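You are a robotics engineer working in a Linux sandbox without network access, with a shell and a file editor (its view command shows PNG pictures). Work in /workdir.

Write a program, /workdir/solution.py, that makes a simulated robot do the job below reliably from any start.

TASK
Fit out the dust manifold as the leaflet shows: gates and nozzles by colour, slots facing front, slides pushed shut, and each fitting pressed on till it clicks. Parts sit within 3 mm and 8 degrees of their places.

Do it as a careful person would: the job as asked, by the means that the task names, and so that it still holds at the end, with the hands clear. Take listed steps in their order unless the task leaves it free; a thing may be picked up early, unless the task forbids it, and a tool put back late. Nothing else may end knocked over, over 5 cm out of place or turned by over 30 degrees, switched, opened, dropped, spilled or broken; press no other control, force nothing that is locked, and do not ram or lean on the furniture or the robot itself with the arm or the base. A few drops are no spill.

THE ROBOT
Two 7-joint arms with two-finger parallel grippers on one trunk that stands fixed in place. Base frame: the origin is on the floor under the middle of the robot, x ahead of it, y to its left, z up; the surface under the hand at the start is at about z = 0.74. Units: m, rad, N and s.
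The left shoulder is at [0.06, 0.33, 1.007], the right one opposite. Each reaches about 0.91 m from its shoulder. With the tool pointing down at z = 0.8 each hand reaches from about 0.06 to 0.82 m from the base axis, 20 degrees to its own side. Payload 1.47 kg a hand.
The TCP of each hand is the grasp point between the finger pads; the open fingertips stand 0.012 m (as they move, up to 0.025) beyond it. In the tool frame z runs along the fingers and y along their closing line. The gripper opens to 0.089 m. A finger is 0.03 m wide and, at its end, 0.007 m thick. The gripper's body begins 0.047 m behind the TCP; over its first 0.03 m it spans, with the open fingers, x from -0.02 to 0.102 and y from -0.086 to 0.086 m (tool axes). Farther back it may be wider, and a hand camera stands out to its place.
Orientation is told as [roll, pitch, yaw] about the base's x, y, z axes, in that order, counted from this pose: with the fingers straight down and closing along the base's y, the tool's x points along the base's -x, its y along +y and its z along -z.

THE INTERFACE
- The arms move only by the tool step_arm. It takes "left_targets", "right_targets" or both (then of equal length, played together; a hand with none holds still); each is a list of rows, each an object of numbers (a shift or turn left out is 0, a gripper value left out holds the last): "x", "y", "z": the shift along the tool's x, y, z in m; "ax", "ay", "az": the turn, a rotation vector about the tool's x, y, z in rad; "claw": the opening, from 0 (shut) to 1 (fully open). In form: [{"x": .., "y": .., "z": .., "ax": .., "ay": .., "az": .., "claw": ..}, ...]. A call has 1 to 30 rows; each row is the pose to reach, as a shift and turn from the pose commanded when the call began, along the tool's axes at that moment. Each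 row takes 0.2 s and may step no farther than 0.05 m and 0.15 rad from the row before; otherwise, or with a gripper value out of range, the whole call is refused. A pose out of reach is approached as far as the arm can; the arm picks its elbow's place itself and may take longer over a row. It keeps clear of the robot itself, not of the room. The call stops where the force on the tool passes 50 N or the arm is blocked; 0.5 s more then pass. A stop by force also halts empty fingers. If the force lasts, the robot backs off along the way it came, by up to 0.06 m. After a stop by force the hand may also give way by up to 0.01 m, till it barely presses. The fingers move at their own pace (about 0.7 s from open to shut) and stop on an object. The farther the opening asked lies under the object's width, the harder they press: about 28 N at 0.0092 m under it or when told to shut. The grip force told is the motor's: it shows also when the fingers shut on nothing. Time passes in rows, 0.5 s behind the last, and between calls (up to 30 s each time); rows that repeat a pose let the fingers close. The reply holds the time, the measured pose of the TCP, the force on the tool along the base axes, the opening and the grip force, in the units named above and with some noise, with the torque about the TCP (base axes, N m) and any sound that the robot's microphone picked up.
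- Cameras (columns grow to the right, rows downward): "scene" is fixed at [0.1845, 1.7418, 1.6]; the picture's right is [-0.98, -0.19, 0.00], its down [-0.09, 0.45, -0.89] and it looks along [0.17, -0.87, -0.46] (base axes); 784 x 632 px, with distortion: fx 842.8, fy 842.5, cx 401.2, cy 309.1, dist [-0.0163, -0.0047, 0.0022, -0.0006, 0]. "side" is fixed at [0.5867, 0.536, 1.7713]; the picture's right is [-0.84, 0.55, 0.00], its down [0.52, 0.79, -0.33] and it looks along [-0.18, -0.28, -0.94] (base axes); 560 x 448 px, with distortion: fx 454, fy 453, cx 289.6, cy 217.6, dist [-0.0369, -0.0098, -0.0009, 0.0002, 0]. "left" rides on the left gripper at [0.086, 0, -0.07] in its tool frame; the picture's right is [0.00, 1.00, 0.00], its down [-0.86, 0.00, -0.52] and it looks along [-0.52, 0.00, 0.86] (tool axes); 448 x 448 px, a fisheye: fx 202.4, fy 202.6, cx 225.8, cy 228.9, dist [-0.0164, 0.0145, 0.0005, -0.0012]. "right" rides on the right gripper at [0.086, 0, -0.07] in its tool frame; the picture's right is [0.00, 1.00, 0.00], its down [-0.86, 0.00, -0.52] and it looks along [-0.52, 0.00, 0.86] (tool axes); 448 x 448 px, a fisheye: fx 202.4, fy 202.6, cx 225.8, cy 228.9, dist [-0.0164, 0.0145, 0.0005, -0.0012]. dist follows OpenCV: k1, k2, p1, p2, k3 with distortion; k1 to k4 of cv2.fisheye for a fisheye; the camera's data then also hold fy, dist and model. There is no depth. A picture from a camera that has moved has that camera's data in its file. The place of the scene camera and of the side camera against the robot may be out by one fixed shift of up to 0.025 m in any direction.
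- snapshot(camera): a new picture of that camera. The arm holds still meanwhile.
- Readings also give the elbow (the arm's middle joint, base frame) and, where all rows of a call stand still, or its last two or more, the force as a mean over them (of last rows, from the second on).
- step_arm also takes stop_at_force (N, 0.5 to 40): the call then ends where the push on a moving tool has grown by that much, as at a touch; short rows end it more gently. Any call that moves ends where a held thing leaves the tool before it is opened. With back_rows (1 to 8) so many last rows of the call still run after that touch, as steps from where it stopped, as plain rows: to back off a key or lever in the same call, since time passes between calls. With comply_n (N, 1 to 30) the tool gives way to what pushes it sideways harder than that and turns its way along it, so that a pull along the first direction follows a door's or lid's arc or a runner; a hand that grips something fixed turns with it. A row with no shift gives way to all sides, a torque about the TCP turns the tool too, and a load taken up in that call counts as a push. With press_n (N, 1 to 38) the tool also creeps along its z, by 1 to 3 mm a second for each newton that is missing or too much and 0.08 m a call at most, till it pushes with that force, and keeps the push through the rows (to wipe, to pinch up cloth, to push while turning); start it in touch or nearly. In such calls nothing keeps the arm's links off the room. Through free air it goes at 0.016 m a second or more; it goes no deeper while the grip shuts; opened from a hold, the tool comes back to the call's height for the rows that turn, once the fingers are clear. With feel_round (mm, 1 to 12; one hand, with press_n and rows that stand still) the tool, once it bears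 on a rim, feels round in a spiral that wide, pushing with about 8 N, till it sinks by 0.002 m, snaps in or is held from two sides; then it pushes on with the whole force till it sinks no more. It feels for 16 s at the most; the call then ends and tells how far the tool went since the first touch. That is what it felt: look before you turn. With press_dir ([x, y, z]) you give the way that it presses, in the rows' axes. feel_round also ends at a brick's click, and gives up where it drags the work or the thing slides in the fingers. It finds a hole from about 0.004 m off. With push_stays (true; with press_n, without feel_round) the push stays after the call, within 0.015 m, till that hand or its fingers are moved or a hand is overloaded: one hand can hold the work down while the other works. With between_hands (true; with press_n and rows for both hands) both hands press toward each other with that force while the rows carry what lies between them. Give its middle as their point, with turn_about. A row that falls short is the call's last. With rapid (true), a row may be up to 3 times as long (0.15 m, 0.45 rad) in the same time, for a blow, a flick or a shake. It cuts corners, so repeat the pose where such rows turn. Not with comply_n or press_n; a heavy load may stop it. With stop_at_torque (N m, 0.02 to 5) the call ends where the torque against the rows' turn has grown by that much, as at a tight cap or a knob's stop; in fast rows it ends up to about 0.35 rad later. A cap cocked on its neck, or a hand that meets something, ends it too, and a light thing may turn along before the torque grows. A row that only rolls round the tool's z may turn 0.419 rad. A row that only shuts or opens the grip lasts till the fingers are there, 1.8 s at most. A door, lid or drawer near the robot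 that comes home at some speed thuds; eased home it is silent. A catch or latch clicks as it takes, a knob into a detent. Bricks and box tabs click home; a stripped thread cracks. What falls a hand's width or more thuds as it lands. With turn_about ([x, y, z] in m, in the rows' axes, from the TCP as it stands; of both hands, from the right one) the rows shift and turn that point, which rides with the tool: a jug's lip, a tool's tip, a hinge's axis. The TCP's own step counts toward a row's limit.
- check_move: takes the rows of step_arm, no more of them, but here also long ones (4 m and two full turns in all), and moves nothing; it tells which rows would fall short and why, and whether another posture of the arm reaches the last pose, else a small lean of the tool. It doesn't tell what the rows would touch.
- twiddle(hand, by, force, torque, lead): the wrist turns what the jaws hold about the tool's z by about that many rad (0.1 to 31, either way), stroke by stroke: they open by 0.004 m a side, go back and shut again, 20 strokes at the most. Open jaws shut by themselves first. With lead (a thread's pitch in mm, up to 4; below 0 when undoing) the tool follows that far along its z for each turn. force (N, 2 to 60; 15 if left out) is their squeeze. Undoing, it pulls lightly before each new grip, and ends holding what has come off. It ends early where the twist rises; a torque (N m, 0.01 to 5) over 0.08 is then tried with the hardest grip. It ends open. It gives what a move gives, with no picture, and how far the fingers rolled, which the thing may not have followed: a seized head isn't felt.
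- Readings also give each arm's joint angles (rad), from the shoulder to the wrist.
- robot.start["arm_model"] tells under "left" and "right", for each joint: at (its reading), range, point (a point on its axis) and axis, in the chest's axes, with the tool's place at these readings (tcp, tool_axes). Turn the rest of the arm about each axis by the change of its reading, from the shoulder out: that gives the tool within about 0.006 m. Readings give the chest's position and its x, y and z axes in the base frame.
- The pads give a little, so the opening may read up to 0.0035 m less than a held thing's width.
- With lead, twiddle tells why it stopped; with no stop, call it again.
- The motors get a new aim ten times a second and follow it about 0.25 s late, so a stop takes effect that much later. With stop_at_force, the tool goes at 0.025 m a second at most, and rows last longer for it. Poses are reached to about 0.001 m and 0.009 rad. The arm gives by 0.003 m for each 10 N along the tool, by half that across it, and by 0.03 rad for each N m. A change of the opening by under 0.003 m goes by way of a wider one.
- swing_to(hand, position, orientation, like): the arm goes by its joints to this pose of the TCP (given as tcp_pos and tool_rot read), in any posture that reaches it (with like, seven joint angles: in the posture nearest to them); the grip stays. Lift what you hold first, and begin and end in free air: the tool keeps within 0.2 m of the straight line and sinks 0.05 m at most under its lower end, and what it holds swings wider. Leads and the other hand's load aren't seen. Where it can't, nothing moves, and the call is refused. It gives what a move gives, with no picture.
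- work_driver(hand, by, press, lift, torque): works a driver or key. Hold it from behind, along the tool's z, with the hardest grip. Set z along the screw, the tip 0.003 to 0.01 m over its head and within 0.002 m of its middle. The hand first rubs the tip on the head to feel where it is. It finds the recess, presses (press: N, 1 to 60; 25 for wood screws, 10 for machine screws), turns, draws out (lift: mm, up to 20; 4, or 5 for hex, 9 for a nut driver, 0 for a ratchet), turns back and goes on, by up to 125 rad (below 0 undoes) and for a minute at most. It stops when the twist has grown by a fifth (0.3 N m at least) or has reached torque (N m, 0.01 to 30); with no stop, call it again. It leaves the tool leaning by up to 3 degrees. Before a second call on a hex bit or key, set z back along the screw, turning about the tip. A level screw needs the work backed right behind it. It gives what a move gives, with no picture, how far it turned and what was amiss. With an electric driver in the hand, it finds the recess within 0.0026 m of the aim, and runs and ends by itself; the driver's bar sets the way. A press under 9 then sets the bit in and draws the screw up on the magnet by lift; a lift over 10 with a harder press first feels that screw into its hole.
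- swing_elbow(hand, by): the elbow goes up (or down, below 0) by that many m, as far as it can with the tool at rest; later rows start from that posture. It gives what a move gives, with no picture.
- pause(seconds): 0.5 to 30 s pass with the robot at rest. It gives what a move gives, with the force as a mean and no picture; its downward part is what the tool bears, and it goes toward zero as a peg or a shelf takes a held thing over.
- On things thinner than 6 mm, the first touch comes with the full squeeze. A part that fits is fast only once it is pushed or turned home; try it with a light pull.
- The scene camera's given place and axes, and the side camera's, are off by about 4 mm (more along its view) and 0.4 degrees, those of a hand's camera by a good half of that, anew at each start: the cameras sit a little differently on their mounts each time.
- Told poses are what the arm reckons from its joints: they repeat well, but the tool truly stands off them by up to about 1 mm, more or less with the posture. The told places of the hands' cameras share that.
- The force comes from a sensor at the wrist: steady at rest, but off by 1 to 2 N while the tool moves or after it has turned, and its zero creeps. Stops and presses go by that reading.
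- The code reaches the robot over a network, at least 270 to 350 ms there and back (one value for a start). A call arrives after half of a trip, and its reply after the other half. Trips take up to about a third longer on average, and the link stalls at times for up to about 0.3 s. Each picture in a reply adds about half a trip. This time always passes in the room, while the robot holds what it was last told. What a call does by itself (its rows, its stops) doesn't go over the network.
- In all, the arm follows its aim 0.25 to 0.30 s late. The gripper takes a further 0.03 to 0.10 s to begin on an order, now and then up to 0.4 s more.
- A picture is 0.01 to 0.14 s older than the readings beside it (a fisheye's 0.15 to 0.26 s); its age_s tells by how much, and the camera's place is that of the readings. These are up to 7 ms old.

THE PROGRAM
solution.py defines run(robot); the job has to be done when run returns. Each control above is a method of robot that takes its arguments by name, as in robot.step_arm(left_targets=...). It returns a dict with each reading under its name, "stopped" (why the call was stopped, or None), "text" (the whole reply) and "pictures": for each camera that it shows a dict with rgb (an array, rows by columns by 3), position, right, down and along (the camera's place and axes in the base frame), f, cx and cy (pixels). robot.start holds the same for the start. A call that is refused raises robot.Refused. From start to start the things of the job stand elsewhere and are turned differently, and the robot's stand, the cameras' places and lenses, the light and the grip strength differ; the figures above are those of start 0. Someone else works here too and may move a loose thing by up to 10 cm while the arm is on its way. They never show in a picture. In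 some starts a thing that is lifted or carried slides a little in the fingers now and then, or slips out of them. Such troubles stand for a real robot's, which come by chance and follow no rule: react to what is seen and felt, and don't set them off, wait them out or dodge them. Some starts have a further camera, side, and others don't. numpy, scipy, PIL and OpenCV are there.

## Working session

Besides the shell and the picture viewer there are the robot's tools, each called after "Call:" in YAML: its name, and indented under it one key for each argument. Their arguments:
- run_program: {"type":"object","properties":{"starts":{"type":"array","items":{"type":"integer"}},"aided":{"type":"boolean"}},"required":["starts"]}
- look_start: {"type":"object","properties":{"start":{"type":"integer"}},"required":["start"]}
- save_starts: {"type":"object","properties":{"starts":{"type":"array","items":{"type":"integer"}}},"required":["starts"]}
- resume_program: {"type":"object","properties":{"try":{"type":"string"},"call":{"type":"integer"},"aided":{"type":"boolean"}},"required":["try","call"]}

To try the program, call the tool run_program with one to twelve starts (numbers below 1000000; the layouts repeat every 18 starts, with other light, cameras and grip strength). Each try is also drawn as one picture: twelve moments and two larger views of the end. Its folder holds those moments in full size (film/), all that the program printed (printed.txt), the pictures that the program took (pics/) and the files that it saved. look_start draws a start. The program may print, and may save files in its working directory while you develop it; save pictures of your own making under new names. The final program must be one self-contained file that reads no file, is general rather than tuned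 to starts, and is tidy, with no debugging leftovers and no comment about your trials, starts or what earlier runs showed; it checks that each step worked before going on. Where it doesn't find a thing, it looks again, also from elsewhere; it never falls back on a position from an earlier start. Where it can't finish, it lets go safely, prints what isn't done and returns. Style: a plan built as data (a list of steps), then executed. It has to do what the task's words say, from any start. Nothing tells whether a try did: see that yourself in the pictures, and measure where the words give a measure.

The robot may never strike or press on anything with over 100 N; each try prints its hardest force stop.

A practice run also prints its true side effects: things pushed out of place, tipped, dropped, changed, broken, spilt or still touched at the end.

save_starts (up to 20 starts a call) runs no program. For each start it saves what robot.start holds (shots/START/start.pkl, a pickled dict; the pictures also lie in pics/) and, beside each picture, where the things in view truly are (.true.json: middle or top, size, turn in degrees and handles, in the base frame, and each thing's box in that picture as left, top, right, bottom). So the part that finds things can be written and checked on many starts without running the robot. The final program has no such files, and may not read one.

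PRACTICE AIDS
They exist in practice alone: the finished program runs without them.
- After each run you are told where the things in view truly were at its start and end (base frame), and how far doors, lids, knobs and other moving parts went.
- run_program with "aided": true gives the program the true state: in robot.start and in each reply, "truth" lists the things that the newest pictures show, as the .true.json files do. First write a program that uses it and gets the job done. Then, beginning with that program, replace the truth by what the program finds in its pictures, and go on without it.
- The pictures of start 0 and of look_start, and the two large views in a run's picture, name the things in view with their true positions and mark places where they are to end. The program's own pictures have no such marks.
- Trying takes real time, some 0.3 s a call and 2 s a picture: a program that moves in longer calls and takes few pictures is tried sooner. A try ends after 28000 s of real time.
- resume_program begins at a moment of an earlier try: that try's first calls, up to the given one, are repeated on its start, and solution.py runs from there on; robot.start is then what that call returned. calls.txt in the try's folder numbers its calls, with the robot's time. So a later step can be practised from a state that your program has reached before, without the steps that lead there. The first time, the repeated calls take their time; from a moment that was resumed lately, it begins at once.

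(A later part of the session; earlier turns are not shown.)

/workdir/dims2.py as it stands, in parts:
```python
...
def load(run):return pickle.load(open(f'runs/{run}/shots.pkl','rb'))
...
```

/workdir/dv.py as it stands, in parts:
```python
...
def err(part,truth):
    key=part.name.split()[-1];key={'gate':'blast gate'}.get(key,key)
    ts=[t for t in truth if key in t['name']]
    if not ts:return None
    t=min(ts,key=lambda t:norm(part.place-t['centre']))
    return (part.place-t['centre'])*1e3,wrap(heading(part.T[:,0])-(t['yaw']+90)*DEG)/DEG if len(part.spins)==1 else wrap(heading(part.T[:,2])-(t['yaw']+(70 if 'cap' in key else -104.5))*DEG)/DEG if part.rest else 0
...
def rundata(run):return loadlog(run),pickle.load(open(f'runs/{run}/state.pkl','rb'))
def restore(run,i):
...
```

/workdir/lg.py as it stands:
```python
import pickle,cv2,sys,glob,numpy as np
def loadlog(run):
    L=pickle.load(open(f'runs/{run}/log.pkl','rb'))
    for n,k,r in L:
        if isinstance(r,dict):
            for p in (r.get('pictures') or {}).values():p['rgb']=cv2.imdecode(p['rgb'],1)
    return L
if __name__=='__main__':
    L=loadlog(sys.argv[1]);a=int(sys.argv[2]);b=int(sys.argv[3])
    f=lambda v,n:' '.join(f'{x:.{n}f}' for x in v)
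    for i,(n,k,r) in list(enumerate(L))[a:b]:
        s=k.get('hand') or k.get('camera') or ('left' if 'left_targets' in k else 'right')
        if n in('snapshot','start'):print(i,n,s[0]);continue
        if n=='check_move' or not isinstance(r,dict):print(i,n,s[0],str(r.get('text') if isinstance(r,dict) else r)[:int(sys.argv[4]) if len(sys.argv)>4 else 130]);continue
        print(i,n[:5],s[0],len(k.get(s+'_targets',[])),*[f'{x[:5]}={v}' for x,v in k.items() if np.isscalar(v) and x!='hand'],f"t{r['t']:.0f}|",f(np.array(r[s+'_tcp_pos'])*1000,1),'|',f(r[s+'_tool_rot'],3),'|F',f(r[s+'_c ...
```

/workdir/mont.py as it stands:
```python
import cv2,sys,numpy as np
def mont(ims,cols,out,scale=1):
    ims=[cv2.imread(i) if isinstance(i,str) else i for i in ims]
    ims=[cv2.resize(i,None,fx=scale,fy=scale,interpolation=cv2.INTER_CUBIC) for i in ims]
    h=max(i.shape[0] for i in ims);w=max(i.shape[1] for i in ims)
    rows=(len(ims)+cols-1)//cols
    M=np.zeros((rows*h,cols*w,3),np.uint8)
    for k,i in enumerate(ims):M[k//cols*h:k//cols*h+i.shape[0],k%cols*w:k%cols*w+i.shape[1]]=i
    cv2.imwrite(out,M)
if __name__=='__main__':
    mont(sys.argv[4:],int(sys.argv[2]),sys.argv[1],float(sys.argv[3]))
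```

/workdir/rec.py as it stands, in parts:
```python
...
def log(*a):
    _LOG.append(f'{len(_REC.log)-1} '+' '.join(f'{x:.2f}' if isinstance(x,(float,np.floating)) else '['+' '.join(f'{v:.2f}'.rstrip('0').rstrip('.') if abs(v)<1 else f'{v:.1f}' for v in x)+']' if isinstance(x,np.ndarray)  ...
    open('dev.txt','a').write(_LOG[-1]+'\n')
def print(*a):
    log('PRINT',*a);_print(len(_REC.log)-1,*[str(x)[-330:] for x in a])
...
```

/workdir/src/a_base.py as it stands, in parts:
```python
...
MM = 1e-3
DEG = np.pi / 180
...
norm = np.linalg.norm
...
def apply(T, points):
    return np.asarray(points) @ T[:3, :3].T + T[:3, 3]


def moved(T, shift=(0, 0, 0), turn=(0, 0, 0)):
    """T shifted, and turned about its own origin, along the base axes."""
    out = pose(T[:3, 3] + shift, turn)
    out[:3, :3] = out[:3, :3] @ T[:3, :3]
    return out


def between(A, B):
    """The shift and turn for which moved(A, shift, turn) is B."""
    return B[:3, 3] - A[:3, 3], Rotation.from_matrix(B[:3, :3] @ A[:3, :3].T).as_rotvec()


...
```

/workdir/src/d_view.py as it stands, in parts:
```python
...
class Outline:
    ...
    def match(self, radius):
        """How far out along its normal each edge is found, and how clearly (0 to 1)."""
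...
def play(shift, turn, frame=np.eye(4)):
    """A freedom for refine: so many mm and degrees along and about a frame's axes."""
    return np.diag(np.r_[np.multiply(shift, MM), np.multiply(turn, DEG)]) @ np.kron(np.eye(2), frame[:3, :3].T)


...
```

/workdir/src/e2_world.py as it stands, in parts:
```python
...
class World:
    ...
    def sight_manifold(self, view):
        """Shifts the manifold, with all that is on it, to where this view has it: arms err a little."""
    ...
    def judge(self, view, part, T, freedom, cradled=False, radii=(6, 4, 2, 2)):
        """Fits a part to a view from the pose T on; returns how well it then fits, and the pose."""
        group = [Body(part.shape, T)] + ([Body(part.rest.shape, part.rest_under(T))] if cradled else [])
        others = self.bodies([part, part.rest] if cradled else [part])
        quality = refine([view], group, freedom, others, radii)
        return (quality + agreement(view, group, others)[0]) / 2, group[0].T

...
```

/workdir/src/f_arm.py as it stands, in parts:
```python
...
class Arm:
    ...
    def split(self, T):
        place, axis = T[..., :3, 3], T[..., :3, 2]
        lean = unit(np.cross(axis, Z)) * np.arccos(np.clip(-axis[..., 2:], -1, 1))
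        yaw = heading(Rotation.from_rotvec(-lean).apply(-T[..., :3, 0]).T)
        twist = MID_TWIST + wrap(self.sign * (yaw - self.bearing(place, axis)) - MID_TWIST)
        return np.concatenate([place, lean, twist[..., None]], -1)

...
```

```bash
cd /workdir && cat > b2.py <<'E'
# held fits: H0 against slip hypotheses, with made-up slips
from dv import *
import re,os,collections
R=collections.defaultdict(list)
for d in sorted(glob.glob(f'runs/{sys.argv[1]}_*'))[int(sys.argv[3])::2]:
    run=os.path.basename(d);L,S=rundata(run);done=set()
    for i,s in S.items():
        n=s['load']
        if not n or n in done or not re.search(sys.argv[2],n):continue
        done.add(n);F,v,tr=restore(run,i);a=F.arm;p=a.load;W=F.world;e=err(p,tr)
        if abs(e[0][2])>1.9:continue
        W.sight_manifold(v)
        true=moved(p.T,-e[0]*(1,1,0)@a.T[:3,0]*a.T[:3,0]*(1,1,0));axis=a.T[:3,1];rs=np.random.default_rng(i)
        for name,x in (('none',(0,0)),('drop4',(1,0)),('drop8',(2,0)),('turn+',(0.3,1.2)),('turn-',(0.3,-1.2))):
            slips=np.array([np.r_[-4*MM*Z,0,0,0],0.15*np.r_[np.cross(axis,true[:3,3]-apply(a.T,0.012*Z)),axis]])
            p.T=moved(moved(true,*(-np.array(x)@slips).reshape(2,3)),rs.normal()*0.5e-3*a.T[:3,0]*(1,1,0))
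            s0,T0=W.judge(v,p,p.T,play((0.6,0.2,0.3),(0.3,0.5,0.3),a.T),radii=(3,2))
            fr=np.r_[slips,play((0.4,0.2,0),(0,0,0),a.T)[:2]]
            s1,T1=max((W.judge(v,p,moved(p.T,*(np.array(y)@slips).reshape(2,3)),fr,radii=(6,3,2)) for y in ((0,0),(1.5,0),(0.5,1.3),(0.5,-1.3))),key=lambda r:r[0])
            tip=-0.025*Z if 'slide' not in n else np.array([.03,0,-.01]);way=true[:3,:3]@p.way
            f=lambda T:(norm(np.cross(apply(T,tip)-apply(true,tip),way))*1e3,abs(between(T,true)[1]@axis)/DEG)
            R[n.split()[-1],name].append([s0,s1,s1-s0,*f(T0),*f(T1)])
pickle.dump(dict(R),open(f'v/b2_{sys.argv[3]}.pkl','wb'))
E
cat > b2s.py <<'E'
import pickle,numpy as np
np.set_printoptions(precision=2,suppress=True,linewidth=170)
A,B=[pickle.load(open(f'v/b2_{k}.pkl','rb')) for k in (0,1)]
for k in A:
    a=np.array(A[k]+B.get(k,[]));print('%-7s%-6s'%k,len(a),'s0',np.percentile(a[:,0],[0,50,100]),'gain',np.percentile(a[:,2],[0,20,50,100]),'H0',np.median(a[:,3:5],0).round(1),a[:,3:5].max(0).round(1),'H1',np.median(a[:,5:],0).round(1),a[:,5:].max(0).round(1))
E
export OMP_NUM_THREADS=1; time (python b2.py 008 'cap|cuff|red nozzle|yellow nozzle|yellow gate$|blue gate$' 0 & python b2.py 008 'cap|cuff|red nozzle|yellow nozzle|yellow gate$|blue gate$' 1; wait); python b2s.py
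```

```text
gate   none   24 s0 [0.   0.   0.67] gain [-0.02  0.    0.    0.23] H0 [0.4 0. ] [1.4 0.2] H1 [0.6 0. ] [ 4.2 11.9]
gate   drop4  24 s0 [0.   0.   0.56] gain [-0.07  0.    0.    0.22] H0 [0.2 0. ] [0.7 0.2] H1 [0.4 0. ] [ 4.4 11.2]
gate   drop8  24 s0 [0.   0.   0.48] gain [-0.03  0.    0.    0.23] H0 [0.4 0. ] [1.1 0.2] H1 [0.5 0. ] [ 4.1 11.2]
gate   turn+  24 s0 [0.   0.   0.56] gain [0.   0.   0.   0.31] H0 [ 3.6 10.3] [ 4.8 10.3] H1 [ 3.5 10.3] [ 8.  24.6]
gate   turn-  24 s0 [0.   0.   0.58] gain [0.   0.   0.   0.32] H0 [ 3.4 10.3] [ 4.6 10.3] H1 [ 3.5 10.3] [ 8.5 22.7]
nozzle none   19 s0 [0.  0.  0.5] gain [-0.14  0.    0.    0.08] H0 [0.2 0. ] [1.2 0. ] H1 [0.3 0. ] [1.2 3.3]
nozzle drop4  19 s0 [0.  0.  0.5] gain [-0.24  0.    0.    0.09] H0 [0.3 0. ] [3.8 0. ] H1 [0.3 0. ] [ 3.9 11. ]
nozzle drop8  19 s0 [0.   0.   0.51] gain [-0.03  0.    0.    0.08] H0 [0.4 0. ] [8. 0.] H1 [0.4 0. ] [8.  1.8]
nozzle turn+  19 s0 [0.  0.  0.4] gain [0.   0.   0.   0.06] H0 [ 2.7 10.3] [155.3  10.3] H1 [ 2.7 10.3] [155.3  10.6]
nozzle turn-  19 s0 [0.   0.   0.47] gain [0.   0.   0.   0.25] H0 [ 2.7 10.3] [157.5  10.3] H1 [ 2.7 10.3] [157.5  18.2]
cap    none   9 s0 [0. 0. 0.] gain [0. 0. 0. 0.] H0 [0. 0.] [0. 0.] H1 [0. 0.] [0. 0.]
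cap    drop4  9 s0 [0. 0. 0.] gain [0. 0. 0. 0.] H0 [4. 0.] [4. 0.] H1 [4. 0.] [4. 0.]
cap    drop8  9 s0 [0. 0. 0.] gain [0. 0. 0. 0.] H0 [8. 0.] [8. 0.] H1 [8. 0.] [8. 0.]
cap    turn+  9 s0 [0. 0. 0.] gain [0. 0. 0. 0.] H0 [164.3  10.3] [559.8  10.3] H1 [164.3  10.3] [559.8  10.3]
cap    turn-  9 s0 [0. 0. 0.] gain [0. 0. 0. 0.] H0 [166.7  10.3] [562.1  10.3] H1 [166.7  10.3] [562.1  10.3]
cuff   none   9 s0 [0. 0. 0.] gain [0. 0. 0. 0.] H0 [0. 0.] [0. 0.] H1 [0. 0.] [0. 0.]
cuff   drop4  9 s0 [0. 0. 0.] gain [0. 0. 0. 0.] H0 [4. 0.] [4. 0.] H1 [4. 0.] [4. 0.]
cuff   drop8  9 s0 [0.   0.   0.13] gain [0. 0. 0. 0.] H0 [8. 0.] [8. 0.] H1 [8. 0.] [8. 0.]
cuff   turn+  9 s0 [0. 0. 0.] gain [0. 0. 0. 0.] H0 [213.5  10.3] [466.5  10.3] H1 [213.5  10.3] [466.5  10.3]
cuff   turn-  9 s0 [0. 0. 0.] gain [0.   0.   0.   0.15] H0 [215.9  10.3] [468.8  10.3] H1 [215.9  10.3] [468.8  10.3]
real	0m21.349s
user	0m35.927s
sys	0m0.620s
```

```bash
cd /workdir && sed -i 's/moved(p.T,-e\[0\]\*(1,1,0)@/moved(p.T,-1e-3*e[0]*(1,1,0)@/' b2.py && export OMP_NUM_THREADS=1; time (python b2.py 008 'cap|cuff|red nozzle|yellow nozzle|yellow gate$|blue gate$' 0 & python b2.py 008 'cap|cuff|red nozzle|yellow nozzle|yellow gate$|blue gate$' 1; wait); python b2s.py
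```

```text
gate   none   24 s0 [0.67 0.76 0.88] gain [-0.02 -0.    0.01  0.1 ] H0 [0.2 0.2] [1.6 1. ] H1 [0.5 0.6] [3.7 5. ]
gate   drop4  24 s0 [0.45 0.54 0.68] gain [0.08 0.18 0.25 0.32] H0 [0.6 0.2] [1.5 0.6] H1 [0.6 0.9] [4.1 7.7]
gate   drop8  24 s0 [0.41 0.45 0.6 ] gain [0.17 0.27 0.32 0.39] H0 [0.5 0.1] [1.8 0.4] H1 [0.4 0.6] [ 8.4 23.7]
gate   turn+  24 s0 [0.52 0.57 0.77] gain [0.03 0.18 0.2  0.31] H0 [ 4.1 10.3] [ 5.4 10.5] H1 [0.6 0.6] [3.7 7.2]
gate   turn-  24 s0 [0.51 0.55 0.61] gain [0.12 0.19 0.24 0.32] H0 [ 4.1 10.3] [ 5.2 11.2] H1 [0.5 0.6] [1.4 3.5]
nozzle none   19 s0 [0.71 0.86 0.92] gain [-0.02  0.    0.01  0.05] H0 [0.4 0.2] [0.8 1.1] H1 [0.4 0.5] [1.2 2.7]
nozzle drop4  19 s0 [0.48 0.62 0.68] gain [0.12 0.19 0.23 0.32] H0 [1.3 0.3] [3.6 0.9] H1 [0.2 0.7] [1.9 3.1]
nozzle drop8  19 s0 [0.41 0.54 0.57] gain [0.25 0.29 0.3  0.4 ] H0 [0.8 0.1] [7.6 0.4] H1 [0.4 0.5] [1.5 3. ]
nozzle turn+  19 s0 [0.45 0.66 0.76] gain [0.15 0.17 0.21 0.3 ] H0 [1.5 9.4] [ 3.9 10.8] H1 [0.4 0.4] [1.4 2.8]
nozzle turn-  19 s0 [0.58 0.66 0.75] gain [0.09 0.16 0.18 0.29] H0 [ 2.9 10.1] [ 4.  10.6] H1 [0.4 0.5] [1.9 3. ]
cap    none   9 s0 [0.7  0.79 0.84] gain [-0.   -0.    0.01  0.05] H0 [0.2 0.1] [0.6 0.4] H1 [0.5 0.6] [3.1 5. ]
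cap    drop4  9 s0 [0.39 0.46 0.56] gain [0.2  0.23 0.33 0.44] H0 [3.5 0.2] [3.8 0.3] H1 [0.7 1.8] [2.4 3.9]
cap    drop8  9 s0 [0.31 0.34 0.37] gain [0.41 0.45 0.47 0.5 ] H0 [7.9 0. ] [7.9 0.1] H1 [0.5 0.9] [2.1 3.5]
cap    turn+  9 s0 [0.55 0.58 0.65] gain [0.12 0.18 0.22 0.27] H0 [ 5.8 10.1] [ 6.1 10.3] H1 [0.7 1.3] [2.4 4. ]
cap    turn-  9 s0 [0.62 0.68 0.73] gain [0.07 0.08 0.11 0.16] H0 [ 4.1 10. ] [ 4.4 10.2] H1 [0.6 1.1] [1.7 2.8]
cuff   none   9 s0 [0.56 0.68 0.89] gain [0.01 0.02 0.04 0.13] H0 [0.9 0.4] [1.2 0.8] H1 [1.5 2.8] [ 3.7 10.5]
cuff   drop4  9 s0 [0.38 0.44 0.81] gain [0.09 0.16 0.27 0.35] H0 [3.3 0.2] [3.8 0.6] H1 [1.1 3.4] [ 1.8 10.7]
cuff   drop8  9 s0 [0.41 0.43 0.63] gain [0.18 0.21 0.28 0.37] H0 [7.9 0.1] [7.9 0.3] H1 [1.3 1. ] [ 1.7 13.4]
cuff   turn+  9 s0 [0.39 0.45 0.52] gain [0.16 0.2  0.28 0.42] H0 [ 5.3 10.1] [ 6.9 10.4] H1 [1.3 3.4] [ 2.8 10.8]
cuff   turn-  9 s0 [0.42 0.49 0.59] gain [0.18 0.19 0.25 0.34] H0 [ 3.8 10. ] [ 7.3 10.4] H1 [1.3 1. ] [ 3.  10.8]
real	1m19.399s
user	2m32.684s
sys	0m0.762s
```

```bash
cd /workdir && python lg.py 008_start11 328 341 | grep -v "check\|snap "; grep -h cannot runs/008*/dev.txt | wc -l; python - <<'E'
import pickle,glob,re,collections,numpy as np
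C=collections.Counter()
for f in glob.glob('runs/008_*/log.pkl'):
    L=pickle.load(open(f,'rb'))
    for n,k,r in L:
        if n=='check_move' and 'short' in r['text']:C[re.search(r'\(row \d+: ([^;(]*)',r['text'])[1]]+=1
print(C);print(L[0][2]['arm_model']['left']['range'])
E
grep -h SEATED runs/008*/dev.txt | python -c "
import sys,re,collections,numpy as np
np.set_printoptions(precision=2,suppress=True)
R=collections.defaultdict(list)
for l in sys.stdin:
    m=re.match(r'\d+ SEATED (\D*) (.*)',l);R[m[1].split()[-1]].append([float(x) for x in re.findall(r'-?[\d.]+',m[2])])
for k,a in R.items():a=np.array(a);print(k,a.min(0),a.max(0))"
```

```text
330 step_ r 12 t638| 434.7 -211.5 842.2 | 0.002 -0.168 -0.803 |F 1 -0 -0 |g88.8 |q 2.4 0.2 -2.0 2.6 0.0 0.6 -2.0  
331 snapshot r
332 step_ r 3 t640| 437.5 -214.0 813.3 | -0.002 -0.178 -0.801 |F 0 -1 -1 |g60.1 |q 2.2 -0.0 -1.9 2.6 -0.3 0.5 -1.7  
333 step_ r 9 stop_=7 t642| 442.9 -220.2 768.6 | -0.002 -0.178 -0.801 |F -1 1 -0 |g60.1 |q 2.4 -0.3 -2.2 2.5 -0.8 0.5 -1.3  
334 snapshot r
335 step_ r 1 t645| 443.0 -220.4 768.7 | -0.002 -0.178 -0.801 |F -0 0 0 |g47.2 |q 2.4 -0.3 -2.2 2.5 -0.8 0.5 -1.3  
336 step_ r 4 t647| 443.0 -220.0 799.0 | -0.002 -0.178 -0.801 |F -0 -0 0 |g47.2 |q 2.3 -0.1 -2.0 2.5 -0.6 0.5 -1.5  
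337 step_ r 14 t651| 537.7 94.6 909.0 | 0.002 -0.182 0.264 |F 0 0 0 |g47.2 |q 3.1 -0.9 -1.9 1.5 -1.1 1.3 -2.1  
338 snapshot r
339 step_ r 6 t653| 564.7 94.5 909.5 | 0.009 -0.178 0.267 |F -0 0 -0 |g47.2 |q 3.1 -1.2 -1.6 1.4 -1.4 1.5 -2.1  
32
Counter({'joint 1 at its end ': 32})
[[-3.05433, 3.05433], [-2.02458, 2.05949], [-3.05433, 3.05433], [-0.05236, 3.15905], [-3.05433, 3.05433], [-1.65806, 3.10669], [-3.05433, 3.05433]]
gate [ 0.84 -0.72 -0.53 -2.1  -0.08 -0.06 -0.55] [0.96 0.57 0.33 0.28 0.03 0.05 0.51]
slide [ 0.74 -0.83 -0.4  -0.61 -0.02 -0.12 -0.46] [ 0.9   0.25  0.2  -0.29  0.03 -0.05  0.81]
nozzle [ 0.8  -0.17 -0.2  -0.14 -0.06 -0.04 -0.21] [0.95 0.24 0.31 1.5  0.08 0.07 0.29]
cap [ 0.95 -0.09  0.24  0.01 -0.02 -0.34 -0.02] [ 0.97  0.19  0.79  0.27 -0.01  0.54  0.01]
cuff [ 0.74 -0.43 -1.2  -0.01 -0.02 -0.62 -0.03] [0.91 0.04 2.1  1.2  0.03 0.85 0.01]
```

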